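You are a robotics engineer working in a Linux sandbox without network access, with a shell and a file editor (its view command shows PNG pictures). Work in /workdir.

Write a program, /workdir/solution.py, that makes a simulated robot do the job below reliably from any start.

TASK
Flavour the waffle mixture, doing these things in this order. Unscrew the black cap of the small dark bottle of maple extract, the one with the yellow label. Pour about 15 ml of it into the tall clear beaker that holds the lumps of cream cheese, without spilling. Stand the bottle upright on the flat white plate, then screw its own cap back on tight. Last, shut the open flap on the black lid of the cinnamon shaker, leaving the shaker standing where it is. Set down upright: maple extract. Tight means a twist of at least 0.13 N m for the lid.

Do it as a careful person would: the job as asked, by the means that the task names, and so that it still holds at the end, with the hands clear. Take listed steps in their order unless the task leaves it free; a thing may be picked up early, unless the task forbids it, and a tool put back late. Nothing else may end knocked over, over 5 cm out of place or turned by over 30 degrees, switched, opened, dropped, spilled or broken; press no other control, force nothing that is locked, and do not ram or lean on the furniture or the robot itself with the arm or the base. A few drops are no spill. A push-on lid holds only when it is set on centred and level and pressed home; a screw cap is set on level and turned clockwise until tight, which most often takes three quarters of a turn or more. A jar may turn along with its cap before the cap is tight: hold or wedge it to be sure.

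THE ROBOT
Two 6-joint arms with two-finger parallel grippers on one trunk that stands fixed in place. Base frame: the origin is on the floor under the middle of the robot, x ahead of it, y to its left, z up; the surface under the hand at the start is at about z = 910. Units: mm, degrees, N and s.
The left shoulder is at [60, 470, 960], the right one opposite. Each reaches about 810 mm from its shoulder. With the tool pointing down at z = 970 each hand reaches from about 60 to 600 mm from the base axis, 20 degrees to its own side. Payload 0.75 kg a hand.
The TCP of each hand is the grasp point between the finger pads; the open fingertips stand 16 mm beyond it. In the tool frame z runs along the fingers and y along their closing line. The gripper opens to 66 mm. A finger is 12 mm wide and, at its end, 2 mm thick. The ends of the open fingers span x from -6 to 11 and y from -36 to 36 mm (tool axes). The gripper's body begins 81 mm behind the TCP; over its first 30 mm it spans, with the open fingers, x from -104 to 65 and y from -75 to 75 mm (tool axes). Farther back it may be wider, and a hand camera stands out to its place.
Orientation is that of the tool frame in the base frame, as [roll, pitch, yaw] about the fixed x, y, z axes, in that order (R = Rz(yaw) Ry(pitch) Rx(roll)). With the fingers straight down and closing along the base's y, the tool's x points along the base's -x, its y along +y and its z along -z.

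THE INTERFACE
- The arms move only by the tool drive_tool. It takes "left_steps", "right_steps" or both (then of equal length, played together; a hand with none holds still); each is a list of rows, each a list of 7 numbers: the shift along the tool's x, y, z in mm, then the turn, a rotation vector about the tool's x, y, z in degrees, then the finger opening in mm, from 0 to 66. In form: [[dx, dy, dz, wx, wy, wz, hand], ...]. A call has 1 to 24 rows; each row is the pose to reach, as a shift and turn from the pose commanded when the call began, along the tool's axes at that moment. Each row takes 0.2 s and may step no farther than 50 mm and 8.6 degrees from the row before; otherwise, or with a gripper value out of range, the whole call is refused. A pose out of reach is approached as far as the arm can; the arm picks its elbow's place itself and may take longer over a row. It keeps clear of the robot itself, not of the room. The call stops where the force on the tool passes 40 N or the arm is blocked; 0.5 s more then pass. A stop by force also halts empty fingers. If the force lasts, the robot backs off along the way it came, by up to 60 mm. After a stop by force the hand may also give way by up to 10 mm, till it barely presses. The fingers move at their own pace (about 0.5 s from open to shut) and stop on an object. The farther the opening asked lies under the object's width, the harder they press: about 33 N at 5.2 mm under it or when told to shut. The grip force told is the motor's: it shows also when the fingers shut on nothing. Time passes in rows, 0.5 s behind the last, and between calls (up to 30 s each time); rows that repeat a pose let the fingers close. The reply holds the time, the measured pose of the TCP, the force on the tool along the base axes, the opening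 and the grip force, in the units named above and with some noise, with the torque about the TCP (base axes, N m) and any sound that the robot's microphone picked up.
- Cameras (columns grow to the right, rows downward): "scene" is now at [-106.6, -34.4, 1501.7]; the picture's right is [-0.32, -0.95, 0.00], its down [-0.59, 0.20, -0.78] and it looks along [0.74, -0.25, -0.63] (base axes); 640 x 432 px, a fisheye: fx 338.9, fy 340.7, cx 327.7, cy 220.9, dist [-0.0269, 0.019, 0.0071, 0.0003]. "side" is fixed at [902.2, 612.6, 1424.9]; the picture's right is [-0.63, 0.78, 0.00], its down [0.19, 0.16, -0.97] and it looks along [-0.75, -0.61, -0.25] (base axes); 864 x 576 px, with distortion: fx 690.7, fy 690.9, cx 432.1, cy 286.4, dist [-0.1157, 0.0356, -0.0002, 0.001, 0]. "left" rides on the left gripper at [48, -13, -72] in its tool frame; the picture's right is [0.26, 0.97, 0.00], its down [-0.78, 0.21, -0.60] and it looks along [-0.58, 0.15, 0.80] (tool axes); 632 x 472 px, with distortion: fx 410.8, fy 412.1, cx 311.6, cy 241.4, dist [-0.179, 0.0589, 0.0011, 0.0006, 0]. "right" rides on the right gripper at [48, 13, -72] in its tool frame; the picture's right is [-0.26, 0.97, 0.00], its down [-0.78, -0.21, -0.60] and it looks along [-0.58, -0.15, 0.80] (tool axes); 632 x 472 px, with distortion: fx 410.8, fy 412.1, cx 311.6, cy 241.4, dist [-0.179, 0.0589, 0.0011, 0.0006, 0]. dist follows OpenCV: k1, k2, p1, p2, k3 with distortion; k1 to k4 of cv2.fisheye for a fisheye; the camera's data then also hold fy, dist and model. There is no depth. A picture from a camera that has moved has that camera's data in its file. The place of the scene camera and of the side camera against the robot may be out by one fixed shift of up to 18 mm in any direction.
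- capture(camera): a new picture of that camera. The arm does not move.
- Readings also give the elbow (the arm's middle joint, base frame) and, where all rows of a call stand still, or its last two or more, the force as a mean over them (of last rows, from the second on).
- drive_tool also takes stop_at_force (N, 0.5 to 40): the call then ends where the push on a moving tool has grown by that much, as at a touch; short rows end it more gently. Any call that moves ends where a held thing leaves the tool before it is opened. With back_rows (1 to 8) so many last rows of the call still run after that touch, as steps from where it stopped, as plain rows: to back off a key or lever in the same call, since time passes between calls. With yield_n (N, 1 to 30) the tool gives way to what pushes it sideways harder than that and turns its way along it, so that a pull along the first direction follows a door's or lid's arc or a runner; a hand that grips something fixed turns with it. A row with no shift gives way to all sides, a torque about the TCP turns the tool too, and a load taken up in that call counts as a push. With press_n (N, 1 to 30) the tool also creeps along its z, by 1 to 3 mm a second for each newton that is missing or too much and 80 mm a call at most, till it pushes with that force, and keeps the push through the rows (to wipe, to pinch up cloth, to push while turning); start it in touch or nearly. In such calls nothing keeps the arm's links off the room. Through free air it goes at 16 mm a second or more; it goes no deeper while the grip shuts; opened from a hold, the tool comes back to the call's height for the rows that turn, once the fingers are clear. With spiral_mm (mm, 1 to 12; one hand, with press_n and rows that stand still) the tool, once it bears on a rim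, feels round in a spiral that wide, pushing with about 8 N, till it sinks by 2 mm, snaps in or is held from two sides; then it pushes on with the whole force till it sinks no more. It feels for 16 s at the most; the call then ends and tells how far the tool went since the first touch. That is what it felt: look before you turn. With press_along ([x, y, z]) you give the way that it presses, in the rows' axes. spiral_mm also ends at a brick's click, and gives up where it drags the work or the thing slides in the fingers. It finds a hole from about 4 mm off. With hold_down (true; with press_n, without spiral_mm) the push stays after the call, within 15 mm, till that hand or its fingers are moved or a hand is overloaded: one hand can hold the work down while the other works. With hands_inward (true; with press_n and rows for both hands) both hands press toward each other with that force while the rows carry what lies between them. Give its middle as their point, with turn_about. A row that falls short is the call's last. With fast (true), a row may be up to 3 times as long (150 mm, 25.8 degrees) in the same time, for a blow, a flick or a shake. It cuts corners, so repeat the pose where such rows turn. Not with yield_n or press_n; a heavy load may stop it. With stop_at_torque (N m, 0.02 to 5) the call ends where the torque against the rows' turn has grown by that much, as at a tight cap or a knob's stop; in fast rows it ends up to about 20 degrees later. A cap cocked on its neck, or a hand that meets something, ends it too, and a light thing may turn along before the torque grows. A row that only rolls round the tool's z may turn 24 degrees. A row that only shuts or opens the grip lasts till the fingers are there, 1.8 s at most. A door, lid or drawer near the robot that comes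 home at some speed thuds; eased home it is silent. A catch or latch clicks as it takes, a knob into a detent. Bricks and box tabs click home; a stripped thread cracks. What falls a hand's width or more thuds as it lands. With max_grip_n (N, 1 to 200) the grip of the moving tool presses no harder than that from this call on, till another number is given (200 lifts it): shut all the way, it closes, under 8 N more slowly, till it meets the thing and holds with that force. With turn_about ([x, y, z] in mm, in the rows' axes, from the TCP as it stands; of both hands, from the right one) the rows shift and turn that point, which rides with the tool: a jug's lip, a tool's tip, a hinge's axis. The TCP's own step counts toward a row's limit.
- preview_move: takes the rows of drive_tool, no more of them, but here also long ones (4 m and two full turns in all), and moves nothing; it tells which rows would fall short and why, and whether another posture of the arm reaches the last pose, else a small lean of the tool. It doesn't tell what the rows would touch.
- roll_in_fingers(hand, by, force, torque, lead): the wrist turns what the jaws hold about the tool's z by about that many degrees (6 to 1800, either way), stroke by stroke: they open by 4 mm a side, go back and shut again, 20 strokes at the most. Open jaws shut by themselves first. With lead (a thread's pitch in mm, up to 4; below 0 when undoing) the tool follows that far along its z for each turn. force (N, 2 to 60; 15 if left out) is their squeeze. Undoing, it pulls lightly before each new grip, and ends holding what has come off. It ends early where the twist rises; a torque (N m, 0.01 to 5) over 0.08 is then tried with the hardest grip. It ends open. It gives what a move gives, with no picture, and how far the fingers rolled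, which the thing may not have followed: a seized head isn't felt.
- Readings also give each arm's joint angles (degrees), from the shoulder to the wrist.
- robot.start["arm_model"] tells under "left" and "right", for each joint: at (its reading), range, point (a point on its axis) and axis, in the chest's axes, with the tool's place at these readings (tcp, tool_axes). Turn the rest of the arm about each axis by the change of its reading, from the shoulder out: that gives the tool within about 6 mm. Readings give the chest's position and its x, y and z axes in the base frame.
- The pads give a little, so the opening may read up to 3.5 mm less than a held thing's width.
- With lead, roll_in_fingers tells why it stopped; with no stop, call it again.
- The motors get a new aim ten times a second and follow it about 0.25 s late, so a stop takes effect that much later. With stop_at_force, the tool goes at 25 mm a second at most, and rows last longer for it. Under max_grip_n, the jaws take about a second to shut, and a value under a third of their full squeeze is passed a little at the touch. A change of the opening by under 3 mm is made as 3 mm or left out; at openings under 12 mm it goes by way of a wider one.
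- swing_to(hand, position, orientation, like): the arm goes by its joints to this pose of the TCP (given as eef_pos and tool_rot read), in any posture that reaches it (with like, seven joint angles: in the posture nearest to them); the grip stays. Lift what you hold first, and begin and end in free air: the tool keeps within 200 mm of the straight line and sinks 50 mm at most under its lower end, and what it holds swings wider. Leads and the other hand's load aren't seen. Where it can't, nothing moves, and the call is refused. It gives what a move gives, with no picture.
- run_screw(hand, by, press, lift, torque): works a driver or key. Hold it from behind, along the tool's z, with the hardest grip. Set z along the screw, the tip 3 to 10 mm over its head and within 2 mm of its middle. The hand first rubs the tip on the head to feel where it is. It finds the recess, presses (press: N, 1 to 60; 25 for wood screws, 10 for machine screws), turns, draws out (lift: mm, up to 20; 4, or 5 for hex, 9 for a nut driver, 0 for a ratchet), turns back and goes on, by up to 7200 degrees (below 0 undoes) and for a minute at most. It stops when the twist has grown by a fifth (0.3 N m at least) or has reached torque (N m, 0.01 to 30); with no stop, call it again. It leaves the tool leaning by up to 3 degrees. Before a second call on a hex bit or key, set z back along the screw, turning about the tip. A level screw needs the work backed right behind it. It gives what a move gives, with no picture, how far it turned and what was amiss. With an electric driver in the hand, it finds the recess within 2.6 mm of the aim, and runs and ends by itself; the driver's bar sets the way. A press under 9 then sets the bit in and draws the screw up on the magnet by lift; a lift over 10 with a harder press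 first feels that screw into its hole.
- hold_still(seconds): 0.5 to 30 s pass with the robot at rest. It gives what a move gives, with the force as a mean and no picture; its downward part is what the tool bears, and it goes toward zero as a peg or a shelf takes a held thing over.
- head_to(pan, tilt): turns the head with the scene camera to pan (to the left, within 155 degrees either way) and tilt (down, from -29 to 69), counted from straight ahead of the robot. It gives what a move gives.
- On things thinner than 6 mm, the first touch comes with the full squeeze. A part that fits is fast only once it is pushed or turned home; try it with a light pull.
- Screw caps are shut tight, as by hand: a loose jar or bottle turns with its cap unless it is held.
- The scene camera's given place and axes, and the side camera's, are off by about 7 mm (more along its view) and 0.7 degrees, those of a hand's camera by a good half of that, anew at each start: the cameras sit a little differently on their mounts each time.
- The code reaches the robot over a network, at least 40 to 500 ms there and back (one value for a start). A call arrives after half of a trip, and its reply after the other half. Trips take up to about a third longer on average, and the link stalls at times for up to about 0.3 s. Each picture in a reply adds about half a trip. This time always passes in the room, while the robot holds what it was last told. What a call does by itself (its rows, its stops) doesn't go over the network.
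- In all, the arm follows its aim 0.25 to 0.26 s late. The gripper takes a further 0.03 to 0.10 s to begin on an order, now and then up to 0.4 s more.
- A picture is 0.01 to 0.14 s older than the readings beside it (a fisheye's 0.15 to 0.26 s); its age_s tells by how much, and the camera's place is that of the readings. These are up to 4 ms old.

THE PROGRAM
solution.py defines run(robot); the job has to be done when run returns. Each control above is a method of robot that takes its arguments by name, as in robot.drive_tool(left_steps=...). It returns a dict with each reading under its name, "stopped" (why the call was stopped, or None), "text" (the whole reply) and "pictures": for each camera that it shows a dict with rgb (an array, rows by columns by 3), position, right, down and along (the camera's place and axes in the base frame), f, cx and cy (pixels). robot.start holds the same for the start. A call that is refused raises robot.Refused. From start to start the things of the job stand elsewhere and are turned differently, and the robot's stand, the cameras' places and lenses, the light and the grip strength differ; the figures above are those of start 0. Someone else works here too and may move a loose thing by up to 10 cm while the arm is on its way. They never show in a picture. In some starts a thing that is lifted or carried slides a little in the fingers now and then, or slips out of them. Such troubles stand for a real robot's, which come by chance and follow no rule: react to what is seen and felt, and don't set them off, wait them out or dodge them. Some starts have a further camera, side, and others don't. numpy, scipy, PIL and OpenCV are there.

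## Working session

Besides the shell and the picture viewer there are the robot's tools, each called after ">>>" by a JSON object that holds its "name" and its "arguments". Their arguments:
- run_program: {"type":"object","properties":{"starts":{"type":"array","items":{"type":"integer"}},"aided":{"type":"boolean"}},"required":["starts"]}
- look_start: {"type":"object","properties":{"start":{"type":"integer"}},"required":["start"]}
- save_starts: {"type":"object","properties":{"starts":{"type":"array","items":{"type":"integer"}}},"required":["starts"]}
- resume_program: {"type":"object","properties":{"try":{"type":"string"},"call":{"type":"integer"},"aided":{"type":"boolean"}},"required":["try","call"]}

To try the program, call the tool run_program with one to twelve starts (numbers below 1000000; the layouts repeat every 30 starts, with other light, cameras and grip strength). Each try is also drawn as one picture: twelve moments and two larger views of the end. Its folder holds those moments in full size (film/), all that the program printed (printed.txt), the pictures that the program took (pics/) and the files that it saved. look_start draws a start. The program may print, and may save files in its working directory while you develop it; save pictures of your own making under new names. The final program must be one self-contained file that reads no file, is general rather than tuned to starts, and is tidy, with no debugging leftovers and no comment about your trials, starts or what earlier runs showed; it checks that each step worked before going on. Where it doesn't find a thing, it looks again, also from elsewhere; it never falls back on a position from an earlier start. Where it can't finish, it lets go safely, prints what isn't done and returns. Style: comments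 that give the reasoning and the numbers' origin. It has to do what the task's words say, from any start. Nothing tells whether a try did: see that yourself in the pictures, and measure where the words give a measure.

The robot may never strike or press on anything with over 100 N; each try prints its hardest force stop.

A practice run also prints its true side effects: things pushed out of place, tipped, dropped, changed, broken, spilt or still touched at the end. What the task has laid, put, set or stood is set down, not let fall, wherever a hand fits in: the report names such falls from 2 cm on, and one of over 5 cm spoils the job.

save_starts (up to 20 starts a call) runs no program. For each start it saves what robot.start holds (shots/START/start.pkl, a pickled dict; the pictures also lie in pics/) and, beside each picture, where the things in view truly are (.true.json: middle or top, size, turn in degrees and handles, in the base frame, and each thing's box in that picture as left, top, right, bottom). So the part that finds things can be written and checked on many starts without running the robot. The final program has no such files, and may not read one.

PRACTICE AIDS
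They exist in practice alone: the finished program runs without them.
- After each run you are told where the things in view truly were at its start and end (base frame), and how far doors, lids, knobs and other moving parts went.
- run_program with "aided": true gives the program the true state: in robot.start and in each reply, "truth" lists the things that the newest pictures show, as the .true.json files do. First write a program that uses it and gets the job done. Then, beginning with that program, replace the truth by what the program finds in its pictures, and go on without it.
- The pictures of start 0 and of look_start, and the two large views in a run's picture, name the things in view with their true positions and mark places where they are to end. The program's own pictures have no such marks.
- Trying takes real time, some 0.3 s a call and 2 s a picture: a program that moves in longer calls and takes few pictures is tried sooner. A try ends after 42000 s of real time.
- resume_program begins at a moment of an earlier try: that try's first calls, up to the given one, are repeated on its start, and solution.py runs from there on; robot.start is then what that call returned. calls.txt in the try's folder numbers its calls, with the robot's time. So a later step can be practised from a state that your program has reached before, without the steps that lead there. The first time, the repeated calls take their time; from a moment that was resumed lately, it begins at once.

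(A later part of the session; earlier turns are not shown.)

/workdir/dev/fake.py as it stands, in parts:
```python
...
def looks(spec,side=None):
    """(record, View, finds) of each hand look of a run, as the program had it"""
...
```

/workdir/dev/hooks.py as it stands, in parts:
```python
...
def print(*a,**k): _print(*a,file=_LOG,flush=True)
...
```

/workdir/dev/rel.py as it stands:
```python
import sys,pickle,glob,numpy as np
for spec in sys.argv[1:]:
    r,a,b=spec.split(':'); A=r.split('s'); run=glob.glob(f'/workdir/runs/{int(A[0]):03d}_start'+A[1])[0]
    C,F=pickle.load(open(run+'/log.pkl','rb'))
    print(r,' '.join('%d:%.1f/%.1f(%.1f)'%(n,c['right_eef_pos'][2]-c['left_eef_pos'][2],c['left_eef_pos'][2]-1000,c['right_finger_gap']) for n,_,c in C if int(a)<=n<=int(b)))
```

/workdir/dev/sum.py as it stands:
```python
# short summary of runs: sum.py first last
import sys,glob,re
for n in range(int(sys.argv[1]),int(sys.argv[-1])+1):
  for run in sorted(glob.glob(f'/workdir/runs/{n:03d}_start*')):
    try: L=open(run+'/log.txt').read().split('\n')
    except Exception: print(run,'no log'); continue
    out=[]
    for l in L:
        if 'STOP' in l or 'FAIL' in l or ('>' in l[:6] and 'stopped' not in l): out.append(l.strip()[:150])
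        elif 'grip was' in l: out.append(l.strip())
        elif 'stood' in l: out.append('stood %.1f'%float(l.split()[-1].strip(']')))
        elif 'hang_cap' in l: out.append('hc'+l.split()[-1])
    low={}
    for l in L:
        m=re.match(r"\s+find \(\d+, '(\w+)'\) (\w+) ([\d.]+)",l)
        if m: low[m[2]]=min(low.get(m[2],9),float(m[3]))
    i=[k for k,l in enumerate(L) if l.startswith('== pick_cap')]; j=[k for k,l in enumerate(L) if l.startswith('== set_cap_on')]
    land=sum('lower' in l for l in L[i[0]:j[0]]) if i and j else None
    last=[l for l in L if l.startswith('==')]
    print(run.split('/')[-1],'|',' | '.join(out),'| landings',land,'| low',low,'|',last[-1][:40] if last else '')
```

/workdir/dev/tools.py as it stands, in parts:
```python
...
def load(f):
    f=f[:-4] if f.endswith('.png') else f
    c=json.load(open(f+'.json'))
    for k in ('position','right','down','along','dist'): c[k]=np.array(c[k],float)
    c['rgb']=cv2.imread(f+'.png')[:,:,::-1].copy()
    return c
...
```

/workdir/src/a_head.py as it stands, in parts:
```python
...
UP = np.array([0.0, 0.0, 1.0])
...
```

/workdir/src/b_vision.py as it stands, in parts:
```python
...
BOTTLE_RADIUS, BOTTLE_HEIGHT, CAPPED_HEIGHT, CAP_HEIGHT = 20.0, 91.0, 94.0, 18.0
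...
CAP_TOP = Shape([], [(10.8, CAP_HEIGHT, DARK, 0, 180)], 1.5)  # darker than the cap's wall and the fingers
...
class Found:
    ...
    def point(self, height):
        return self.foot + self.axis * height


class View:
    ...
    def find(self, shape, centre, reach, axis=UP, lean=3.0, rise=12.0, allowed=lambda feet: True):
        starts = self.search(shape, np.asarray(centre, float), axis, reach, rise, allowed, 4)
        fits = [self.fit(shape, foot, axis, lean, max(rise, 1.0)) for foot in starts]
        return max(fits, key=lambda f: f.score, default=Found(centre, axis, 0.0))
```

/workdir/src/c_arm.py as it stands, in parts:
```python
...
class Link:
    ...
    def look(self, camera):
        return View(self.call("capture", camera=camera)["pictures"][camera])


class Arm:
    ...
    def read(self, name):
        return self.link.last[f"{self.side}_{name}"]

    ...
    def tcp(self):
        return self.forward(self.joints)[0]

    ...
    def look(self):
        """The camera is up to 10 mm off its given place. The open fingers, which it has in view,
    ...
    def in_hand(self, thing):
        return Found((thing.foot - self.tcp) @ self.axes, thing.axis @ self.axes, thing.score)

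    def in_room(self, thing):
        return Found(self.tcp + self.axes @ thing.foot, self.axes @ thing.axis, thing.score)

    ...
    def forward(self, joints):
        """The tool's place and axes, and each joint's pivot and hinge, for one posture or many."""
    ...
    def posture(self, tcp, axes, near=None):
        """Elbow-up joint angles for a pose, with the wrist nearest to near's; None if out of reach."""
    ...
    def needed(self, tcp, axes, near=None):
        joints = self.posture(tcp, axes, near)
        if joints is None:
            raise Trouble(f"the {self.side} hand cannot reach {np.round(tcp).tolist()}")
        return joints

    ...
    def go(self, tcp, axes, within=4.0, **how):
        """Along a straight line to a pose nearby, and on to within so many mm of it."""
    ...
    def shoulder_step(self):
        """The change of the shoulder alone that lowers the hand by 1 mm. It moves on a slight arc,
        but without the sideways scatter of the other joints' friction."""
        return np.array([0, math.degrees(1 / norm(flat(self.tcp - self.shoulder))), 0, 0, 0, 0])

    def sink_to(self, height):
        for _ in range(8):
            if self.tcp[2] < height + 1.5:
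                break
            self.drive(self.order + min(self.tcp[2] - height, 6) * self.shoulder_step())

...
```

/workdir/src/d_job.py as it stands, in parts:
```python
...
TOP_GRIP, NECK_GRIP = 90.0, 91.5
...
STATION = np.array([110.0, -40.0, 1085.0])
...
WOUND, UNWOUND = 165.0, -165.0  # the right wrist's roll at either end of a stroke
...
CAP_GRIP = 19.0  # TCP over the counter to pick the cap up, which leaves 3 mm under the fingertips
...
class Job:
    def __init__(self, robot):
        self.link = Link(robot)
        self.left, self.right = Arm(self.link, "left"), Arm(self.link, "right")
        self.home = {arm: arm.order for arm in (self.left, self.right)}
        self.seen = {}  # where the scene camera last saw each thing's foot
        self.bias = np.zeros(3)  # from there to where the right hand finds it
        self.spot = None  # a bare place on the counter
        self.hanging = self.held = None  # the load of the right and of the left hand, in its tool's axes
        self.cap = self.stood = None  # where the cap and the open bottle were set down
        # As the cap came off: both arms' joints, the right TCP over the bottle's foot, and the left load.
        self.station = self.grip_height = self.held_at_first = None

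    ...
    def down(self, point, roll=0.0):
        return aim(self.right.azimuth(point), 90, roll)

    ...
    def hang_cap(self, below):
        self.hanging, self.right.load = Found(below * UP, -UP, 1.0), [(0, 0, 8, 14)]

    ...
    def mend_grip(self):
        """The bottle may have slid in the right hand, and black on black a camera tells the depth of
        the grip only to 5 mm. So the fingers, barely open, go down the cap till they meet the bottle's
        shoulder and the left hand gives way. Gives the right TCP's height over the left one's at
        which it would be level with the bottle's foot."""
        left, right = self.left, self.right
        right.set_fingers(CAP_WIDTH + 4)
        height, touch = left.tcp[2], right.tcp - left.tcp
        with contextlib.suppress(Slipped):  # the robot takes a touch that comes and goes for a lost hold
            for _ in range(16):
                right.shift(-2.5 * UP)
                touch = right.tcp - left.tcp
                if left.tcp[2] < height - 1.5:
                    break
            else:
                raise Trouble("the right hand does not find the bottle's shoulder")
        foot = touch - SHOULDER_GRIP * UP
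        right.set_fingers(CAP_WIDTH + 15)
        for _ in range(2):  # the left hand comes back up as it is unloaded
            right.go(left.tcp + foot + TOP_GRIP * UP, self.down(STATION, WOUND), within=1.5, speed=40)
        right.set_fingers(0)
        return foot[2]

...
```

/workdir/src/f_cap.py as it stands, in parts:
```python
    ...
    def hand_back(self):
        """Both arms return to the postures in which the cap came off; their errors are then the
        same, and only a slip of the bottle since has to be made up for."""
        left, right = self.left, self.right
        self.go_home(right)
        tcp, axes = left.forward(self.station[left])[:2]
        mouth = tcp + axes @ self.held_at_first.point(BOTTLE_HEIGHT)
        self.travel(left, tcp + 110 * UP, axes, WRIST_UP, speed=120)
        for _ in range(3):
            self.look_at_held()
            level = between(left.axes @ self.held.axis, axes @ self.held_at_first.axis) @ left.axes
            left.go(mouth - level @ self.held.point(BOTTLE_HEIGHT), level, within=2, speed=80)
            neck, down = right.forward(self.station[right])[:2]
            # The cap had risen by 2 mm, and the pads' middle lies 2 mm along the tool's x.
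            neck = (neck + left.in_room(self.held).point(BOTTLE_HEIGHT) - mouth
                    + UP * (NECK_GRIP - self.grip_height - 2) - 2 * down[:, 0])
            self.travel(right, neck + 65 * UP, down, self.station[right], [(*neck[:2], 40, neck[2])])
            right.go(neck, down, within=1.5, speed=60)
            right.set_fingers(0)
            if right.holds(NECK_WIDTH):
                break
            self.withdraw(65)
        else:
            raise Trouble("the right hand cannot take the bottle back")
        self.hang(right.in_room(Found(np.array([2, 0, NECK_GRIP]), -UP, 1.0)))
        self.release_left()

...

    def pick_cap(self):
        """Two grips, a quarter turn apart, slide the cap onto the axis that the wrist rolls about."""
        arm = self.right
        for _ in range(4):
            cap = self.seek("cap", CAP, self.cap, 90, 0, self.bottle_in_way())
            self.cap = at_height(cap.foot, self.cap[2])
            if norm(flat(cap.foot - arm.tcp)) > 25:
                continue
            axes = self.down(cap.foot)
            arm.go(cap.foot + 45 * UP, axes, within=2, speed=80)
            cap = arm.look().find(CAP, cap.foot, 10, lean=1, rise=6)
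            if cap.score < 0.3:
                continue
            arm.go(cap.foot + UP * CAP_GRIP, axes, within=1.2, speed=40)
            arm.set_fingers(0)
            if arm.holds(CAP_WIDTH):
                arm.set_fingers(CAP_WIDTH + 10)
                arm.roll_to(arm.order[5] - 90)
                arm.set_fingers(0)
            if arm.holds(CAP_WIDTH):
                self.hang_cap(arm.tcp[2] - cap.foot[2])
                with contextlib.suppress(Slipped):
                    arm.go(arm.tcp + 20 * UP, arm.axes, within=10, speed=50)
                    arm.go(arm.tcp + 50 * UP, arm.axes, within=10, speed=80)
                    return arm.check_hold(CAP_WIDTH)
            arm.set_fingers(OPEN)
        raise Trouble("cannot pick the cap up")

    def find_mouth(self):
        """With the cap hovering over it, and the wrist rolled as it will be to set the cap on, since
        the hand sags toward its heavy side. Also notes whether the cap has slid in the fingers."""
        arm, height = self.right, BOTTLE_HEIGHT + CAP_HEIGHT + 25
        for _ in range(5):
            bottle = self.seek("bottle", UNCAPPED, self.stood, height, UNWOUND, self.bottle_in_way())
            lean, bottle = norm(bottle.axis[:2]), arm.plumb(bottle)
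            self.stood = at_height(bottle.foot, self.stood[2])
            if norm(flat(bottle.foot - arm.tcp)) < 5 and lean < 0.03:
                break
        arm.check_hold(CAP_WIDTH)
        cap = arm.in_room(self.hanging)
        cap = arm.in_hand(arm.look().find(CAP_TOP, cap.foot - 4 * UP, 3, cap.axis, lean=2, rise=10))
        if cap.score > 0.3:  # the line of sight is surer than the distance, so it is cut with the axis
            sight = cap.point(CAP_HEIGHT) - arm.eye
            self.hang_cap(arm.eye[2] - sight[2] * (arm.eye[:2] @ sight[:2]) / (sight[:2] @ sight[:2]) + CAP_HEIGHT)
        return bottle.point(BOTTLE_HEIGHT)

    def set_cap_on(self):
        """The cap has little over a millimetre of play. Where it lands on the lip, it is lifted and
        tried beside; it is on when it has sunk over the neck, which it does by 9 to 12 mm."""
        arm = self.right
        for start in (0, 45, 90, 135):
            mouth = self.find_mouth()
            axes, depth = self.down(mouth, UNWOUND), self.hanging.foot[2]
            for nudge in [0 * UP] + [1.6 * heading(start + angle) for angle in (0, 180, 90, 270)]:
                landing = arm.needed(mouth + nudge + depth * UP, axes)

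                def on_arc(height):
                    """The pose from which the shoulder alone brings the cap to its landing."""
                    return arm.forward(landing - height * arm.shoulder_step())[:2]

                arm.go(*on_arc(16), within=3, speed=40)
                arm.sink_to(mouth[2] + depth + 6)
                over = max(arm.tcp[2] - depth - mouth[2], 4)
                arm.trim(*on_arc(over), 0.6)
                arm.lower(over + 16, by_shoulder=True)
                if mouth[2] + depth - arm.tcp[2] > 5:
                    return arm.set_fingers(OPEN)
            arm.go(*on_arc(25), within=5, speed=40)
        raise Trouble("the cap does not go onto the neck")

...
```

```bash
cd /workdir; sed -i "s/float(l.split()\[-1\].strip('\]'))/float(l.replace(']','').split()[-1])/" dev/sum.py; python3 dev/sum.py 38; sed -n '/== hand_to_left/,/== finish/p' runs/038_start6/log.txt | cut -c1-175 | grep -v "fingers 66"
```

```text
038_start6 | grip was 88.4 now 92.1 | hc16.0 | stood 910.0 | stood 923.7 | hc21.6 | hc25.5 | > 198 heard: click | landings 1 | low {'CAPPED': 0.42, 'LABELLED': 0.56, 'PLATE_RIM': 0.77, 'CAP': 0.76, 'UNCAPPED': 0.34, 'CAP_TOP': 0.75, 'LID': 0.98} | == shut_flap call 201 t 373.5 real 45 ma
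== hand_to_left call 28 t 62.9 real 34 maple  [120.0, -40.0, 1040.0] y-138.0 t1 | lid [121.0, -40.0, 1080.0] y-139.0 t1 | rel -1
   fingers 27 29 right [ 111.6  -39.6 1083.4] q [ 83.5  16.   64.2  -0.7 100.4 165. ] lead [-0.4 -0.6 -0.2  0.9  0.  -0.1] gap 26.6 F [-0.3, -5.8, -2.8] T 0.01
   fingers 38 34 right [ 111.5  -38.5 1072.9] q [ 83.5  16.   66.2  -0.8  98.6 165.1] lead [-0.5 -1.   0.3  0.9 -0.3 -0.1] gap 38.1 F [0.5, 8.8, 7.7] T -0.02
   fingers 0 39 right [ 112.1  -38.3 1082.8] q [ 83.1  15.3  65.3  -0.1  98.8 164.9] lead [-0.2 -1.9 -0.4  0.8 -0.2  0.1] gap 21.0 F [1.6, -1.1, -1.3] T 0.05
   grip was 88.4 now 92.1
    39 left [ 130.2  -41.9 1018. ] q [ 80.8  10.9 126.7  -5.  -46.6   5.6] lead [ 0.  -0.9 -0.6 -0.2  0.2  0.2] gap 35.6 F [-1.1, 2.4, 0.5] T 0.02
   hang_cap 16.0
   find (43, 'left') LABELLED 0.56 [126.8 -36.8 988. ] d [-0.2  4.9  0.1] lean [ 1.8 -2.1]
== unscrew call 43 t 88.2 real 34 maple  [119.0, -41.0, 1035.0] y-141.0 t0 | lid [118.0, -41.0, 1102.0] y-168.0 t4 | rel -27
   lower 61 True [ 406.8 -623.6  953.5] by [  0.    0.9 -27.5] 
   fingers 35 62 right [ 407.6 -621.1  926.4] q [-23.6   8.1 106.    0.3  64.8   0.3] lead [-0.4  0.6  0.6 -0.2 -0.4 -0.6] gap 34.7 F [-0.4, 2.6, -0.1] T 0.0
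   stood [ 407.2 -622.8  910. ]
== park_cap call 64 t 126.5 real 54 maple  [120.0, -41.0, 1035.0] y-141.0 t0 | lid [418.0, -631.0, 919.0] y-82.0 t0 | rel 59
   find (67, 'left') LABELLED 0.66 [ 127.7  -39.1 1093.8] d [ 0.6 -1.7  1.2] lean [ 1.8 -1.7]
   fingers 0 77 right [ 110.8  -37.6 1085.4] q [  83.3   14.4   66.1    0.    97.5 -164.5] lead [-0.2 -1.7 -0.9  0.7  0.2  0.1] gap 16.0 F [0.7, 1.8, -0.3] T 0.05
   handed back 81 166.9 [ 110.5  -37.8 1088.1] maple  [117.0, -39.0, 1034.0] y-142.0 t2 | lid [418.0, -631.0, 919.0] y-82.0 t0 | rel 60
   find (85, 'right') PLATE_RIM 0.77 [ 379.7 -308.6  913.5] d [-2.5 -3.6  3.5] lean [ 0.1 -0.2]
   lower 96 True [ 380.6 -308.3 1036.9] by [ -0.8  -0.4 -21.6] 
   fingers 29 97 right [ 378.2 -309.4 1015.3] q [26.7 -0.2 98.8  0.1 81.   0.4] lead [-0.2 -0.8 -0.1  0.4 -0.1  0. ] gap 29.7 F [0.6, -0.5, -3.8] T 0.04
   stood [ 378.9 -308.6  923.7]
== stand_on_plate call 99 t 198.3 real 88 maple  [395.0, -309.0, 962.0] y-5.0 t0 | lid [418.0, -631.0, 919.0] y-82.0 t0 | rel -77
   find (101, 'right') CAP 0.80 [ 412.1 -623.7  911.1] d [ 5.  -0.9  1.1] lean [ 0.2 -0.3]
   find (104, 'right') CAP 0.76 [ 411.6 -624.   911.4] d [-0.5 -0.3  0.4] lean [0.1 0.1]
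   fingers 0 109 right [ 411.3 -622.7  932.5] q [-23.6   9.6 102.6   0.2  68.7  -0. ] lead [-0.1 -0.1 -0.1 -0.2 -0.1 -0.1] gap 21.8 F [-12.3, 5.4, -1.0] T 0.04
   fingers 33 110 right [ 411.8 -622.4  932.9] q [-23.6   9.6 102.5   0.5  68.8  -0.1] lead [-0.1 -0.1 -0.  -0.4 -0.1  0. ] gap 32.8 F [-7.7, 3.9, -0.3] T 0.04
   fingers 0 112 right [ 412.1 -622.9  933. ] q [-23.7   9.6 102.5   0.5  68.7 -90.6] lead [ 0.  -0.1 -0.  -0.5 -0.   0.4] gap 21.8 F [-3.9, 2.5, 1.0] T -0.01
   hang_cap 21.6
== pick_cap call 114 t 224.4 real 22 maple  [395.0, -309.0, 962.0] y-5.0 t0 | lid [415.0, -630.0, 987.0] y-80.0 t0 | rel -75
   find (116, 'right') UNCAPPED 0.34 [ 386.2 -305.9  916.4] d [ 7.3  2.7 -7.4] lean [ 0.4 -0.3]
   find (118, 'right') UNCAPPED 0.34 [ 387.2 -307.9  917.2] d [-1.4  0.  -6.5] lean [0.1 0.3]
   find (119, 'right') CAP_TOP 0.75 [ 392.  -308.6 1040.9] d [4.3 0.1 7.2] lean [-0.5  0.3]
   hang_cap 25.5
   lower 140 True [ 387.7 -306.6 1039.5] by [  3.9   1.6 -21.3] 
== set_cap_on call 141 t 261.6 real 45 maple  [395.0, -309.0, 962.0] y-4.0 t0 | lid [395.0, -309.0, 1005.0] y45.0 t0 | rel 49
   find (143, 'right') CAPPED 0.45 [ 390.  -306.   921.1] d [ 2.1  0.4 -2.6] lean [0.7 0.3]
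   find (145, 'right') CAPPED 0.45 [ 393.3 -304.2  921. ] d [-0.1  0.  -0.1] lean [-0. -0.]
   fingers 0 146 right [ 393.8 -305.1 1008.9] q [  26.2    3.3   95.8    0.1   81.1 -165.3] lead [-0.2 -1.6  0.4  0.4 -0.1 -0.1] gap 21.6 F [14.6, 7.6, 4.6] T -0.01
   bear 147 12 F [9.3, 3.7, 5.4] T 0.01 [ 393.4 -305.2 1008.8] q6 -165 lean [-0.1  0.2] 
   bear 148 12 F [13.4, 6.9, 16.5] T -0.01 [ 393.1 -305.4 1008.7] q6 -165 lean [0.1 0.2] 
   bear 149 12 F [10.8, 4.8, 7.9] T -0.01 [ 392.9 -305.5 1008.8] q6 -165 lean [0.1 0.2] 
   bear 150 12 F [1.8, 1.4, 6.7] T 0.06 [ 392.2 -307.2 1008.5] q6 -126 lean [-0.  -0.1] 
   bear 151 12 F [8.1, 2.7, 17.0] T 0.07 [ 391.2 -307.3 1007.8] q6 -86 lean [-0.3 -0.1] 
   bear 152 12 F [5.6, 2.0, 10.4] T 0.09 [ 390.6 -307.  1007.7] q6 -46 lean [-0.4  0.1] 
   bear 153 12 F [0.5, 0.9, 7.1] T 0.02 [ 389.8 -306.4 1007.4] q6 -6 lean [-0.6  0.1] 
   bear 154 12 F [0.8, 1.3, 10.2] T 0.08 [ 389.5 -305.7 1006.8] q6 34 lean [-0.6  0.1] 
   bear 155 12 F [-1.6, -0.3, 8.7] T 0.0 [ 389.3 -305.3 1006.2] q6 74 lean [-0.8  0.2] 
   bear 156 12 F [0.6, 2.3, 11.7] T 0.1 [ 388.9 -304.4 1005.8] q6 114 lean [-0.7  0. ] 
   bear 157 12 F [1.4, 1.4, 14.2] T 0.11 [ 388.8 -305.6 1005.8] q6 154 lean [-0.9  0. ] 
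   bear 158 12 F [6.0, 3.9, 18.4] T 0.15 [ 388.8 -305.6 1005.7] q6 164 lean [-0.9 -0. ] 
   find (162, 'right') CAPPED 0.53 [ 391.1 -306.8  917.7] d [-2.1 -2.4 -3.3] lean [ 0.  -0.1]
   find (164, 'right') CAPPED 0.52 [ 391.7 -306.9  917.4] d [ 0.3  0.4 -0.3] lean [ 0.  -0.1]
   fingers 0 165 right [ 390.6 -307.1 1006.7] q [  26.3    2.4   97.4   -0.1   79.9 -164.8] lead [-0.2 -1.5  0.2  0.4  0.1 -0.5] gap 21.8 F [12.2, 6.2, 0.9] T 0.01
   bear 166 32.0 F [7.3, 3.8, 4.8] T -0.02 [ 390.4 -307.3 1006.5] q6 -165 lean [0.3 0. ] 
   bear 167 32.0 F [9.6, 4.0, 18.6] T -0.01 [ 389.8 -307.8 1006.5] q6 -165 lean [0.4 0.2] 
   bear 168 32.0 F [10.5, 4.7, 32.3] T -0.02 [ 389.3 -308.1 1006.3] q6 -165 lean [0.4 0.2] 
   bear 169 32.0 F [6.5, 2.4, 31.2] T 0.25 [ 387.4 -309.6 1005.2] q6 -127 lean [-0.  -0.2] 
   bear 170 32.0 F [6.5, 3.6, 30.2] T 0.26 [ 386.  -308.9 1002.9] q6 -86 lean [-0.3 -0.1] 
   bear 171 32.0 F [0.6, 1.4, 23.4] T 0.2 [ 385.6 -308.5 1002.6] q6 -46 lean [-0.3 -0. ] 
   bear 172 32.0 F [6.6, 3.4, 36.2] T 0.28 [ 385.6 -309.2 1002.6] q6 -6 lean [-0.3 -0.2] 
== screw_tight call 174 t 321.4 real 76 maple  [393.0, -310.0, 962.0] y140.0 t0 | lid [393.0, -310.0, 1002.0] y-72.0 t0 | rel 148
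   find (177, 'right') CAPPED 0.48 [ 390.8 -307.3  917.3] d [-0.9 -0.1 -0.1] lean [-1.1  0.1]
== finish call 178 t 329.2 real 6 maple  [393.0, -310.0, 962.0] y140.0 t0 | lid [393.0, -310.0, 1002.0] y-72.0 t0 | rel 148
```

```bash
cd /workdir; python3 dev/rel.py 38s6:28:43 38s6:66:81; python3 - <<'E'
import pickle,numpy as np
s=pickle.load(open('/workdir/runs/038_start6/state_stand_on_plate.pkl','rb'))['job']
print(s['grip_height'],s['held'],s['held_at_first'])
for l in pickle.load(open('/workdir/runs/038_start6/looks.pkl','rb')):
    if l['side']=='left' and l['n']<100: print(l['n'],l['tcp'].round(1),l['truth']['maple extract bottle']['centre'])
E
```

```text
38s6 28:61.3/22.3(21.6) 29:62.3/21.3(26.6) 30:61.5/21.4(26.6) 31:57.4/21.1(26.6) 32:56.7/20.4(26.9) 33:56.4/17.5(27.2) 34:55.7/17.4(38.1) 35:59.6/17.6(38.1) 36:63.3/17.6(38.1) 37:59.1/17.7(38.1) 38:64.2/17.7(38.1) 39:65.1/18.0(21.0) 40:67.2/17.9(21.0) 41:69.6/17.8(21.0) 42:91.7/17.9(21.0)
38s6 66:39.4/122.4(65.8) 68:145.2/17.6(65.8) 69:150.8/15.4(65.8) 70:128.6/14.9(65.8) 71:58.2/14.6(65.8) 72:66.9/14.4(65.8) 73:69.8/14.2(65.8) 74:69.4/14.1(65.8) 75:65.2/14.0(65.8) 76:71.0/13.8(65.8) 77:71.9/13.9(16.0) 78:72.2/14.0(15.7) 79:63.5/23.4(15.7) 80:-60.8/148.7(15.7) 81:-73.8/162.4(15.7)
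96.54798822394196 ('@found', array([28.6759218 ,  0.70866759, -3.18273172]), array([-0.99998775, -0.00478248, -0.00127362]), 0.6568050886455336) ('@found', array([29.9564422 ,  0.28094942, -4.88225515]), array([-0.99977331, -0.00586183,  0.02046855]), 0.5603695919639186)
20 [ 100.    55.7 1024.7] [120.0, -41.0, 1040.0]
22 [ 127.1   12.8 1018.6] [120.0, -41.0, 1040.0]
26 [ 129.5  -38.  1023.5] [120.0, -40.0, 1040.0]
43 [ 128.   -42.2 1017.9] [119.0, -41.0, 1035.0]
67 [ 128.3  -43.2 1122.4] [120.0, -42.0, 1140.0]
```

```bash
cd /workdir; python3 - <<'E'
p='src/c_arm.py'; s=open(p).read()
s=s.replace('''    def sink_to(self, height):
''','''    def on_arc(self, joints, height):
        """The pose, so much higher, from which the shoulder alone brings the hand to a posture."""
        return self.forward(joints - height * self.shoulder_step())[:2]

    def descend(self, tcp, axes, within, **how):
        """Like go, but true in height too, where trimming up and down overshoots by 4 mm."""
        self.go(*self.on_arc(self.needed(tcp, axes), 5), within, **how)
        self.sink_to(tcp[2] - 0.5)

    def sink_to(self, height):
''')
open(p,'w').write(s)
p='src/d_job.py'; s=open(p).read()
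s=s.replace('''        for _ in range(2):  # the left hand comes back up as it is unloaded
            right.go(left.tcp + foot + TOP_GRIP * UP, self.down(STATION, WOUND), within=1.5, speed=40)
''','''        right.descend(left.tcp + foot + TOP_GRIP * UP, self.down(STATION, WOUND), within=1.5, speed=40)
''')
s=s.replace('''        self.cap = self.stood = None  # where the cap and the open bottle were set down
''','''        self.cap = self.stood = None  # where the cap and the open bottle were set down
        self.cap_error = 0.0  # by how much the camera misjudges the cap's depth in the fingers
''')
open(p,'w').write(s)
p='src/e_pour.py'; s=open(p).read()
s=s.replace("right.go(neck, down, within=1.5, speed=60)","right.descend(neck, down, within=1.5, speed=60)")
open(p,'w').write(s)
p='src/f_cap.py'; s=open(p).read()
s=s.replace("arm.go(cap.foot + UP * CAP_GRIP, axes, within=1.2, speed=40)","arm.descend(cap.foot + UP * CAP_GRIP, axes, within=1.5, speed=40)")
s=s.replace('''                self.hang_cap(arm.tcp[2] - cap.foot[2])
''','''                self.hang_cap(arm.tcp[2] - cap.foot[2])
                self.cap_error = self.cap_depth() - self.hanging.foot[2]
''')
a=s.index('        cap = arm.in_room(self.hanging)\n'); b=s.index('        return bottle.point(BOTTLE_HEIGHT)')
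s=s[:a]+'''        self.hang_cap(self.cap_depth() - self.cap_error)
'''+s[b:]
s=s.replace('''    def pick_cap(self):
''','''    def cap_depth(self):
        """How far the held cap's rim seems to be beyond the TCP. The line of sight to its top is
        surer than the distance, so it is cut with the tool's axis."""
        arm = self.right
        cap = arm.in_room(self.hanging)
        cap = arm.in_hand(arm.look().find(CAP_TOP, cap.foot - 4 * UP, 3, cap.axis, lean=2, rise=10))
        if cap.score < 0.25:
            return self.hanging.foot[2] + self.cap_error
        sight = cap.point(CAP_HEIGHT) - arm.eye
        return arm.eye[2] - sight[2] * (arm.eye[:2] @ sight[:2]) / (sight[:2] @ sight[:2]) + CAP_HEIGHT

    def pick_cap(self):
''')
a=s.index('\n                def on_arc(height):'); b=s.index('                arm.go(*on_arc(16)')
s=s[:a]+s[b:]
s=s.replace("*on_arc(16)","*arm.on_arc(landing, 16)").replace("*on_arc(over)","*arm.on_arc(landing, over)").replace("*on_arc(25)","*arm.on_arc(landing, 25)")
s=s.replace("arm.tcp[2] > 5:\n                    return arm.set_fingers","arm.tcp[2] > 6:\n                    return arm.set_fingers").replace("which it does by 9 to 12 mm","which it does by 12 mm")
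open(p,'w').write(s)
p='dev/x4.py'; s=open(p).read()
s+='''
_cd=Job.cap_depth
def _cd2(self):
    r=_cd(self); print('   seen_depth %.1f'%r); return r
Job.cap_depth=_cd2
_sc=Job.set_cap_on
def _sc2(self):
    _sc(self); print('   seated depth %.1f'%(self.right.tcp[2]-996))
Job.set_cap_on=_sc2
'''
open(p,'w').write(s)
p='dev/sum.py'; s=open(p).read()
s=s.replace("        elif 'hang_cap'","        elif 'seen_depth' in l: out.append('sd'+l.split()[-1])\n        elif 'seated' in l: out.append('true'+l.split()[-1])\n        elif 'hang_cap'")
open(p,'w').write(s)
E
sed -n '/def set_cap_on/,/does not go onto/p' src/f_cap.py; python3 dev/build.py fetch_bottle,hand_to_left,unscrew,park_cap,stand_on_plate,pick_cap,set_cap_on,screw_tight,finish,shut_flap dev/x4.py
```

```text
    def set_cap_on(self):
        """The cap has little over a millimetre of play. Where it lands on the lip, it is lifted and
        tried beside; it is on when it has sunk over the neck, which it does by 12 mm."""
        arm = self.right
        for start in (0, 45, 90, 135):
            mouth = self.find_mouth()
            axes, depth = self.down(mouth, UNWOUND), self.hanging.foot[2]
            for nudge in [0 * UP] + [1.6 * heading(start + angle) for angle in (0, 180, 90, 270)]:
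                landing = arm.needed(mouth + nudge + depth * UP, axes)
                arm.go(*arm.on_arc(landing, 16), within=3, speed=40)
                arm.sink_to(mouth[2] + depth + 6)
                over = max(arm.tcp[2] - depth - mouth[2], 4)
                arm.trim(*arm.on_arc(landing, over), 0.6)
                arm.lower(over + 16, by_shoulder=True)
                if mouth[2] + depth - arm.tcp[2] > 6:
                    return arm.set_fingers(OPEN)
            arm.go(*arm.on_arc(landing, 25), within=5, speed=40)
        raise Trouble("the cap does not go onto the neck")
```

>>> {"name": "run_program", "arguments": {"starts": [7,10,11,12], "aided": true}}

```text
start 7: the program ran to its end; ended at 433 s after 400 calls; force stops 0; side effects: extract/cap is still touched; picture: runs/039_start7/film.png
truly, at the start (base frame, mm): maple extract bottle middle [374.0, -193.0, 955.0], turned -5.0 degrees; mixing beaker middle [416.0, 36.0, 1005.0], turned 116.0 degrees; side plate middle [329.0, -374.0, 920.0], turned 100.0 degrees; cinnamon shaker flap middle [379.0, 180.0, 1055.0], turned to 88.0 degrees (shut 0.0, open 110.0); tongs middle [514.0, -431.0, 925.0], turned -90.0 degrees; cinnamon shaker cap middle [380.0, 180.0, 1029.0], turned -90.0 degrees; lid middle [374.0, -193.0, 995.0], turned -5.0 degrees; cereal bowl middle [564.0, 377.0, 962.0], turned -90.0 degrees; cinnamon shaker middle [380.0, 180.0, 972.0], turned -90.0 degrees; stick blender middle [575.0, -341.0, 940.0], turned -90.0 degrees; blender button middle [575.0, -232.0, 969.0], slid to -0.0 (shut 0.0, open 3.0)
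truly, at the end (base frame, mm): maple extract bottle middle [329.0, -372.0, 962.0], turned 3.0 degrees; mixing beaker middle [416.0, 36.0, 1005.0], turned 116.0 degrees; side plate middle [329.0, -374.0, 920.0], turned 100.0 degrees; cinnamon shaker flap middle [379.0, 180.0, 1055.0], turned to 88.0 degrees (shut 0.0, open 110.0); lid middle [328.0, -375.0, 1042.0], turned 46.0 degrees; tongs middle [514.0, -431.0, 925.0], turned -90.0 degrees; stick blender middle [575.0, -341.0, 940.0], turned -90.0 degrees; blender button middle [575.0, -232.0, 969.0], slid to -0.0 (shut 0.0, open 3.0); left gadget drawer middle [447.0, -293.0, 758.0], slid to 0.0 (shut 0.0, open 360.0); cinnamon shaker cap middle [380.0, 180.0, 1029.0], turned -90.0 degrees; cereal bowl middle [564.0, 377.0, 962.0], turned -90.0 degrees; cinnamon shaker middle [380.0, 180.0, 972.0], turned -90.0 degrees; blender cord middle [695.0, -213.0, 931.0]; sweetener bottle cap middle [518.0, -15.0, 917.0], turned -90.0 degrees; paper towel middle [640.0, -638.0, 911.0], its own corners [[503.0, -568.0, 911.0], [508.0, -718.0, 911.0], [777.0, -708.0, 911.0], [772.0, -558.0, 911.0]], 100% lying open; cream cheese lump middle [418.0, 33.0, 939.0]
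truly, parts that move: cinnamon shaker flap turns from 0 (shut) to 110 (open) degrees: 88 at the start, 88 to 88 on the way, 88 at the end; blender button slides from 0 (shut) to 3 (open) mm: -0 at the start, -0 to -0 on the way, -0 at the end; left gadget drawer slides from 0 (shut) to 360 (open) mm: 0 at the start, 0 to 0 on the way, 0 at the end; cutlery drawer slides from 0 (shut) to 360 (open) mm: 0 at the start, 0 to 0 on the way, 0 at the end; right gadget drawer slides from 0 (shut) to 360 (open) mm: 0 at the start, 0 to 0 on the way, 0 at the end
es not go onto the neck")
<run_path>.Trouble: the cap does not go onto the neck

start 10: the program ran to its end; ended at 374 s after 225 calls; force stops 1, the hardest at 40 N; side effects: none; picture: runs/039_start10/film.png
truly, at the start (base frame, mm): maple extract bottle middle [368.0, -5.0, 955.0], turned 11.0 degrees; mixing beaker middle [474.0, -24.0, 1005.0], turned -24.0 degrees; side plate middle [414.0, -222.0, 920.0], turned -115.0 degrees; cinnamon shaker flap middle [429.0, 130.0, 1055.0], turned to 88.0 degrees (shut 0.0, open 110.0); tongs middle [564.0, -481.0, 925.0], turned -90.0 degrees; cinnamon shaker cap middle [430.0, 130.0, 1029.0], turned -90.0 degrees; cereal bowl middle [614.0, 327.0, 962.0], turned -90.0 degrees; cinnamon shaker middle [430.0, 130.0, 972.0], turned -90.0 degrees; stick blender middle [625.0, -391.0, 940.0], turned -90.0 degrees; blender button middle [625.0, -282.0, 969.0], slid to -0.0 (shut 0.0, open 3.0)
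truly, at the end (base frame, mm): maple extract bottle middle [408.0, -219.0, 962.0], turned -143.0 degrees; mixing beaker middle [474.0, -24.0, 1005.0], turned -24.0 degrees; side plate middle [414.0, -222.0, 920.0], turned -115.0 degrees; cinnamon shaker flap middle [416.0, 130.0, 1041.0], turned to -0.0 degrees (shut 0.0, open 110.0); lid middle [408.0, -219.0, 1002.0], turned -3.0 degrees; tongs middle [564.0, -481.0, 925.0], turned -90.0 degrees; cinnamon shaker cap middle [430.0, 130.0, 1029.0], turned -90.0 degrees; cereal bowl middle [614.0, 327.0, 962.0], turned -90.0 degrees; cinnamon shaker middle [430.0, 130.0, 972.0], turned -90.0 degrees; stick blender middle [625.0, -391.0, 940.0], turned -90.0 degrees; blender button middle [625.0, -282.0, 969.0], slid to -0.0 (shut 0.0, open 3.0)
truly, parts that move: cinnamon shaker flap turns from 0 (shut) to 110 (open) degrees: 88 at the start, -0 to 88 on the way, -0 at the end; blender button slides from 0 (shut) to 3 (open) mm: -0 at the start, -0 to -0 on the way, -0 at the end; cutlery drawer slides from 0 (shut) to 360 (open) mm: 0 at the start, 0 to 0 on the way, 0 at the end; left gadget drawer slides from 0 (shut) to 360 (open) mm: 0 at the start, 0 to 0 on the way, 0 at the end; right gadget drawer slides from 0 (shut) to 360 (open) mm: 0 at the start, 0 to 0 on the way, 0 at the end

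start 11: the program ran to its end; ended at 424 s after 229 calls; force stops 1, the hardest at 40 N; side effects: none; picture: runs/039_start11/film.png
truly, at the start (base frame, mm): maple extract bottle middle [562.0, -35.0, 955.0], turned 61.0 degrees; mixing beaker middle [605.0, 125.0, 1005.0], turned 98.0 degrees; side plate middle [535.0, -244.0, 920.0], turned 134.0 degrees; cinnamon shaker flap middle [579.0, 280.0, 1055.0], turned to 88.0 degrees (shut 0.0, open 110.0); cinnamon shaker cap middle [580.0, 280.0, 1029.0], turned -90.0 degrees; cinnamon shaker middle [580.0, 280.0, 972.0], turned -90.0 degrees
truly, at the end (base frame, mm): maple extract bottle middle [513.0, -253.0, 962.0], turned -142.0 degrees; mixing beaker middle [605.0, 125.0, 1005.0], turned 98.0 degrees; side plate middle [535.0, -244.0, 920.0], turned 134.0 degrees; cinnamon shaker flap middle [566.0, 280.0, 1041.0], turned to -0.0 degrees (shut 0.0, open 110.0); lid middle [513.0, -253.0, 1002.0], turned 6.0 degrees; cinnamon shaker cap middle [580.0, 280.0, 1029.0], turned -90.0 degrees; cinnamon shaker middle [580.0, 280.0, 972.0], turned -90.0 degrees
truly, parts that move: cinnamon shaker flap turns from 0 (shut) to 110 (open) degrees: 88 at the start, -0 to 88 on the way, -0 at the end; blender button slides from 0 (shut) to 3 (open) mm: -0 at the start, -0 to -0 on the way, -0 at the end; left gadget drawer slides from 0 (shut) to 360 (open) mm: 0 at the start, 0 to 0 on the way, 0 at the end; right gadget drawer slides from 0 (shut) to 360 (open) mm: 0 at the start, 0 to 0 on the way, 0 at the end; cutlery drawer slides from 0 (shut) to 360 (open) mm: 0 at the start, 0 to 0 on the way, 0 at the end

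start 12: the program ran to its end; ended at 240 s after 131 calls; force stops 0; side effects: extract is still touched; picture: runs/039_start12/film.png
truly, at the start (base frame, mm): maple extract bottle middle [498.0, -167.0, 955.0], turned -158.0 degrees; mixing beaker middle [479.0, -65.0, 1005.0], turned 83.0 degrees; side plate middle [410.0, -331.0, 920.0], turned -4.0 degrees; cinnamon shaker flap middle [429.0, 130.0, 1055.0], turned to 88.0 degrees (shut 0.0, open 110.0); tongs middle [564.0, -481.0, 925.0], turned -90.0 degrees; cinnamon shaker cap middle [430.0, 130.0, 1029.0], turned -90.0 degrees; lid middle [498.0, -167.0, 995.0], turned -158.0 degrees; cereal bowl middle [614.0, 327.0, 962.0], turned -90.0 degrees; cinnamon shaker middle [430.0, 130.0, 972.0], turned -90.0 degrees; stick blender middle [625.0, -391.0, 940.0], turned -90.0 degrees; blender button middle [625.0, -282.0, 969.0], slid to -0.0 (shut 0.0, open 3.0)
truly, at the end (base frame, mm): maple extract bottle middle [122.0, -46.0, 1036.0], turned 23.0 degrees; mixing beaker middle [479.0, -65.0, 1005.0], turned 83.0 degrees; side plate middle [410.0, -331.0, 920.0], turned -4.0 degrees; cinnamon shaker flap middle [429.0, 130.0, 1055.0], turned to 88.0 degrees (shut 0.0, open 110.0); cinnamon shaker cap middle [430.0, 130.0, 1029.0], turned -90.0 degrees; cinnamon shaker middle [430.0, 130.0, 972.0], turned -90.0 degrees; cream cheese lump middle [479.0, -69.0, 939.0]; cream cheese slice middle [494.0, -67.0, 971.0]
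truly, parts that move: cinnamon shaker flap turns from 0 (shut) to 110 (open) degrees: 88 at the start, 88 to 88 on the way, 88 at the end; blender button slides from 0 (shut) to 3 (open) mm: -0 at the start, -0 to -0 on the way, -0 at the end; left gadget drawer slides from 0 (shut) to 360 (open) mm: 0 at the start, 0 to 0 on the way, 0 at the end; right gadget drawer slides from 0 (shut) to 360 (open) mm: 0 at the start, 0 to 0 on the way, 0 at the end
he bottle back")
<run_path>.Trouble: the right hand cannot take the bottle back
```

```bash
cd /workdir; python3 dev/sum.py 39
```

```text
039_start10 | stood 901.1 | grip was 87.5 now 87.9 | hc16.0 | stood 910.0 | stood 921.7 | hc16.0 | sd19.2 | sd19.2 | hc16.0 | true16.4 | STOP 190 stopped in row 1 (right hand): the force on the tool passed its limit at 40 N (the readings are from after the stop); the commanded pose is n | > 222 heard: click | landings 1 | low {'CAPPED': 0.41, 'LABELLED': 0.64, 'PLATE_RIM': 0.77, 'CAP': 0.75, 'CAP_TOP': 0.15, 'UNCAPPED': 0.33, 'LID': 0.98} | == shut_flap call 225 t 374.4 real 48 ma
039_start11 | stood 903.4 | grip was 90.9 now 88.9 | hc16.0 | stood 911.0 | stood 921.5 | hc15.1 | sd18.4 | sd18.4 | hc15.0 | true17.7 | STOP 192 stopped in row 1 (right hand): the force on the tool passed its limit at 40 N (the readings are from after the stop); the commanded pose is n | > 226 heard: click | landings 1 | low {'CAPPED': 0.34, 'LABELLED': 0.61, 'PLATE_RIM': 0.68, 'CAP': 0.71, 'CAP_TOP': 0.56, 'UNCAPPED': 0.28, 'LID': 0.97} | == shut_flap call 229 t 423.3 real 48 ma
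039_start12 | stood 907.4 | grip was 90.4 now 87.4 | hc16.0 | stood 910.5 | FAIL stand_on_plate [('stand_on_plate', 1255), ('_hb2', 1594), ('hand_back', 1230)] <run_path>.Trouble: the right hand cannot take the bottle back | landings None | low {'CAPPED': 0.55, 'LABELLED': 0.58} | == park_cap call 101 t 189.3 real 51 map
039_start7 | grip was 88.1 now 88.1 | hc16.0 | stood 910.6 | stood 920.1 | hc15.8 | sd18.3 | sd19.0 | hc16.6 | sd19.0 | hc16.5 | sd19.0 | hc16.5 | sd19.0 | hc16.5 | FAIL set_cap_on [('_sc2', 1624), ('set_cap_on', 1348)] <run_path>.Trouble: the cap does not go onto the neck | landings None | low {'CAPPED': 0.41, 'LABELLED': 0.53, 'PLATE_RIM': 0.68, 'CAP': 0.76, 'CAP_TOP': 0.25, 'UNCAPPED': 0.28} | == pick_cap call 111 t 186.1 real 20 map
```

```bash
cd /workdir; echo S12; sed -n '/== park_cap/,$p' runs/039_start12/log.txt | cut -c1-190; echo S7; sed -n '/== stand_on_plate/,$p' runs/039_start7/log.txt | cut -c1-130 | grep -v "fingers\|CAP_TOP\|hang_cap\|seen_d"; for s in 10 11; do grep -B3 -A5 STOP runs/039_start$s/log.txt | grep "bear\|STOP" | cut -c1-120; done
```

```text
S12
== park_cap call 101 t 189.3 real 51 maple  [126.0, -40.0, 1040.0] y23.0 t6 | lid [448.0, -553.0, 919.0] y71.0 t0 | rel 48
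   find (104, 'left') LABELLED 0.63 [ 137.2  -33.1 1109. ] d [ 2.3 -5.2  3.6] lean [3.8 1. ]
   fingers 0 111 right [ 111.7  -37.4 1079.2] q [  83.4   16.1   64.9   -0.6   99.3 -163.9] lead [-0.4 -2.2  0.1  0.8 -0.3 -0.3] gap 0.0 F [0.9, 2.0, -4.9] T 0.01
   fingers 66 113 right [ 111.5  -36.1 1143.1] q [  83.8   21.8   43.3   -1.3  115.4 -164.4] lead [-0.5 -0.6  0.3  1.  -0.4 -0.1] gap 65.7 F [0.4, -1.8, 1.4] T 0.06
   find (114, 'left') LABELLED 0.64 [130.4 -18.3 994.3] d [-2.3  8.6 -1.5] lean [  4.  -12.4]
   fingers 0 119 right [ 110.4  -38.  1081. ] q [  83.8   15.3   65.7   -0.9   98.4 -163.8] lead [-0.5 -1.9  0.2  0.9 -0.  -0.2] gap 0.0 F [0.3, 12.4, 2.6] T 0.01
   fingers 66 121 right [ 108.9  -37.  1146.1] q [  83.9   20.3   45.    -0.8  113.8 -164. ] lead [-0.4 -0.3 -0.2  0.8 -0.1 -0.1] gap 66.0 F [-1.0, -16.4, -11.6] T 0.05
   find (122, 'left') LABELLED 0.58 [ 132.9  -26.3 1002.2] d [-0.4  4.3 -0.7] lean [ 3.  -8.6]
   fingers 0 126 right [ 113.3  -38.  1080.4] q [  83.3   16.1   64.6   -0.8   99.6 -164.3] lead [-0.5 -1.9 -0.   0.6 -0.1 -0.1] gap 0.0 F [-0.1, 6.0, -2.2] T 0.03
   fingers 66 128 right [ 112.9  -38.  1146.1] q [  83.4   21.3   43.5   -1.   115.3 -164.5] lead [-0.4 -0.2 -0.4  0.8  0.  -0.1] gap 65.7 F [-0.3, -4.2, -0.4] T 0.05
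FAIL stand_on_plate [('stand_on_plate', 1255), ('_hb2', 1594), ('hand_back', 1230)] <run_path>.Trouble: the right hand cannot take the bottle back
    128 left [ 135.   -33.3 1030. ] q [ 80.2  17.6 128.3  -3.5 -70.6   7. ] lead [-0.1 -0.5 -0.4 -0.2 -0.7 -0. ] gap 37.0 F [0.1, 5.6, 3.4] T -0.02
    128 right [ 112.9  -38.  1146.1] q [  83.4   21.3   43.5   -1.   115.3 -164.5] lead [-0.4 -0.2 -0.4  0.8  0.  -0.1] gap 65.7 F [-0.3, -4.2, -0.4] T 0.05
S7
== stand_on_plate call 96 t 166.0 real 73 maple  [328.0, -373.0, 962.0] y2.0 t0 | lid [410.0, -641.0, 919.0] y-74.0 t0 | rel -76
   find (98, 'right') CAP 0.77 [ 400.8 -640.6  911.1] d [3.6 2.5 1.1] lean [ 0.3 -0.1]
   find (102, 'right') CAP 0.76 [ 402.  -641.5  911.2] d [ 1.2 -0.9  0.1] lean [0.1 0.1]
== pick_cap call 111 t 186.1 real 20 maple  [328.0, -373.0, 962.0] y2.0 t0 | lid [409.0, -640.0, 984.0] y-74.0 t0 | rel -76
   find (113, 'right') UNCAPPED 0.29 [ 319.4 -375.   918.7] d [ 2.2  2.1 -1.5] lean [ 2.  -0.6]
   find (115, 'right') UNCAPPED 0.28 [ 330.1 -379.3  918.4] d [-0.8 -1.  -1.8] lean [ 0.7 -0.1]
   lower 131 True [ 331.2 -381.2 1030.6] by [ 1.8  1.6 -7.1] 
   lower 144 True [ 334.3 -380.5 1033. ] by [ 4.1  0.9 -9.2] 
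   lower 156 True [ 331.3 -380.9 1031.9] by [ 2.6  2.4 -8. ] 
   lower 167 True [ 333.3 -378.8 1032.1] by [ 3.2  1.1 -8. ] 
   lower 182 True [ 333.  -381.  1030.8] by [ 0.8  1.2 -7. ] 
   find (185, 'right') UNCAPPED 0.31 [ 334.7 -379.2  918.8] d [ 0.4  0.8 -1.3] lean [ 0.1 -0.4]
   lower 198 True [ 333.5 -381.9 1029.9] by [ 1.1  0.7 -5.9] 
   lower 213 True [ 335.2 -381.  1032.9] by [ 3.1  1.5 -9.3] 
   lower 224 True [ 332.4 -383.  1030.8] by [ 1.3  1.  -7.1] 
   lower 239 True [ 332.9 -381.2 1032. ] by [ 2.   1.2 -8.3] 
   lower 255 True [ 335.3 -382.6 1032.9] by [ 3.   1.6 -9.2] 
   find (258, 'right') UNCAPPED 0.32 [ 334.7 -380.6  918.3] d [-0.4  0.8 -1.8] lean [ 0.5 -0.5]
   lower 269 True [ 336.1 -383.5 1032.2] by [ 3.6  0.2 -8.2] 
   lower 285 True [ 337.1 -381.2 1033.2] by [ 5.4  0.9 -9.5] 
   lower 296 True [ 336.6 -385.4 1031.4] by [ 2.9 -0.3 -7.8] 
   lower 312 True [ 335.  -383.3 1032. ] by [ 2.1 -0.5 -8.6] 
   lower 324 True [ 337.9 -384.6 1031.6] by [ 3.   2.  -7.9] 
   find (327, 'right') UNCAPPED 0.33 [ 339.3 -384.1  918.5] d [ 1.5 -0.6 -1.7] lean [-1.1  0.5]
   lower 341 True [ 331.5 -381.9 1030.5] by [ 1.7  1.6 -6.6] 
   lower 356 True [ 330.4 -381.2 1029.4] by [ 2.1  0.4 -5.3] 
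   lower 370 True [ 333.  -382.8 1031.8] by [ 3.6  1.4 -8.2] 
   lower 385 True [ 331.1 -382.5 1030.9] by [ 1.4  1.  -6.7] 
   lower 396 True [ 332.5 -380.9 1031.2] by [ 3.   1.6 -7.4] 
FAIL set_cap_on [('_sc2', 1624), ('set_cap_on', 1348)] <run_path>.Trouble: the cap does not go onto the neck
    397 left [ 295.7  469.5 1169.2] q [  0.  -20.8  89.9   0.1 109.2  -0. ] lead [ 0.1 -0.4 -0.3 -0.1 -0.1  0.1] gap 66.0 F [0.0, 
    397 right [ 327.3 -382.3 1050.7] q [  18.1  -17.9  110.6    0.1   82.4 -164.8] lead [ 0.1 -0.8  0.1  0.2 -0.3  0.3] gap 21.4 F
   bear 188 32.0 F [6.1, 4.3, 17.1] T -0.01 [ 412.8 -228.4 1008.4] q6 -165 lean [-1.1 -1. ] 
   bear 189 32.0 F [8.1, 6.0, 28.0] T 0.0 [ 412.6 -228.2 1008.1] q6 -165 lean [-1.2 -0.9] 
   STOP 190 stopped in row 1 (right hand): the force on the tool passed its limit at 40 N (the readings are from after t
   bear 190 32.0 F [10.9, 6.5, 8.1] T 0.02 [ 412.4 -227.9 1008.3] q6 -165 lean [-1.1 -0.7] 
   bear 191 32.0 F [3.8, 3.5, 13.5] T 0.14 [ 410.1 -225.9 1008.3] q6 -126 lean [-1.4 -0.5] 
   bear 192 32.0 F [8.7, 8.4, 27.8] T 0.21 [ 409.3 -224.8 1008. ] q6 -86 lean [-1.3 -0.4] 
   bear 193 32.0 F [0.1, 3.4, 24.7] T 0.25 [ 409.3 -225.5 1007.5] q6 -46 lean [-1.3 -0.6] 
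   bear 194 32.0 F [5.8, 4.3, 33.9] T 0.28 [ 409.5 -227.9 1006.2] q6 -6 lean [-1.2 -1. ] 
   bear 190 32.0 F [20.2, 10.1, 13.0] T -0.02 [ 508.2 -256.7 1008.9] q6 -165 lean [-0.2  0.2] 
   bear 191 32.0 F [7.8, 5.1, 14.9] T -0.05 [ 507.4 -257.1 1008.7] q6 -165 lean [-0.2  0.3] 
   STOP 192 stopped in row 1 (right hand): the force on the tool passed its limit at 40 N (the readings are from after t
   bear 192 32.0 F [-2.5, -1.0, 0.4] T -0.04 [ 506.3 -258.  1009.1] q6 -165 lean [-0.2  0.4] 
   bear 193 32.0 F [-2.1, -1.3, 8.7] T 0.11 [ 505.9 -258.4 1008.6] q6 -126 lean [-0.3  0.4] 
   bear 194 32.0 F [10.4, 4.5, 28.5] T 0.2 [ 504.9 -256.8 1008.1] q6 -86 lean [-0.5  0.4] 
   bear 195 32.0 F [5.8, 2.8, 27.1] T 0.2 [ 504.3 -257.6 1007.9] q6 -46 lean [-0.5  0.3] 
   bear 196 32.0 F [-11.1, -5.4, 20.8] T 0.24 [ 504.2 -258.2 1006.8] q6 -6 lean [-0.6  0.1] 
```

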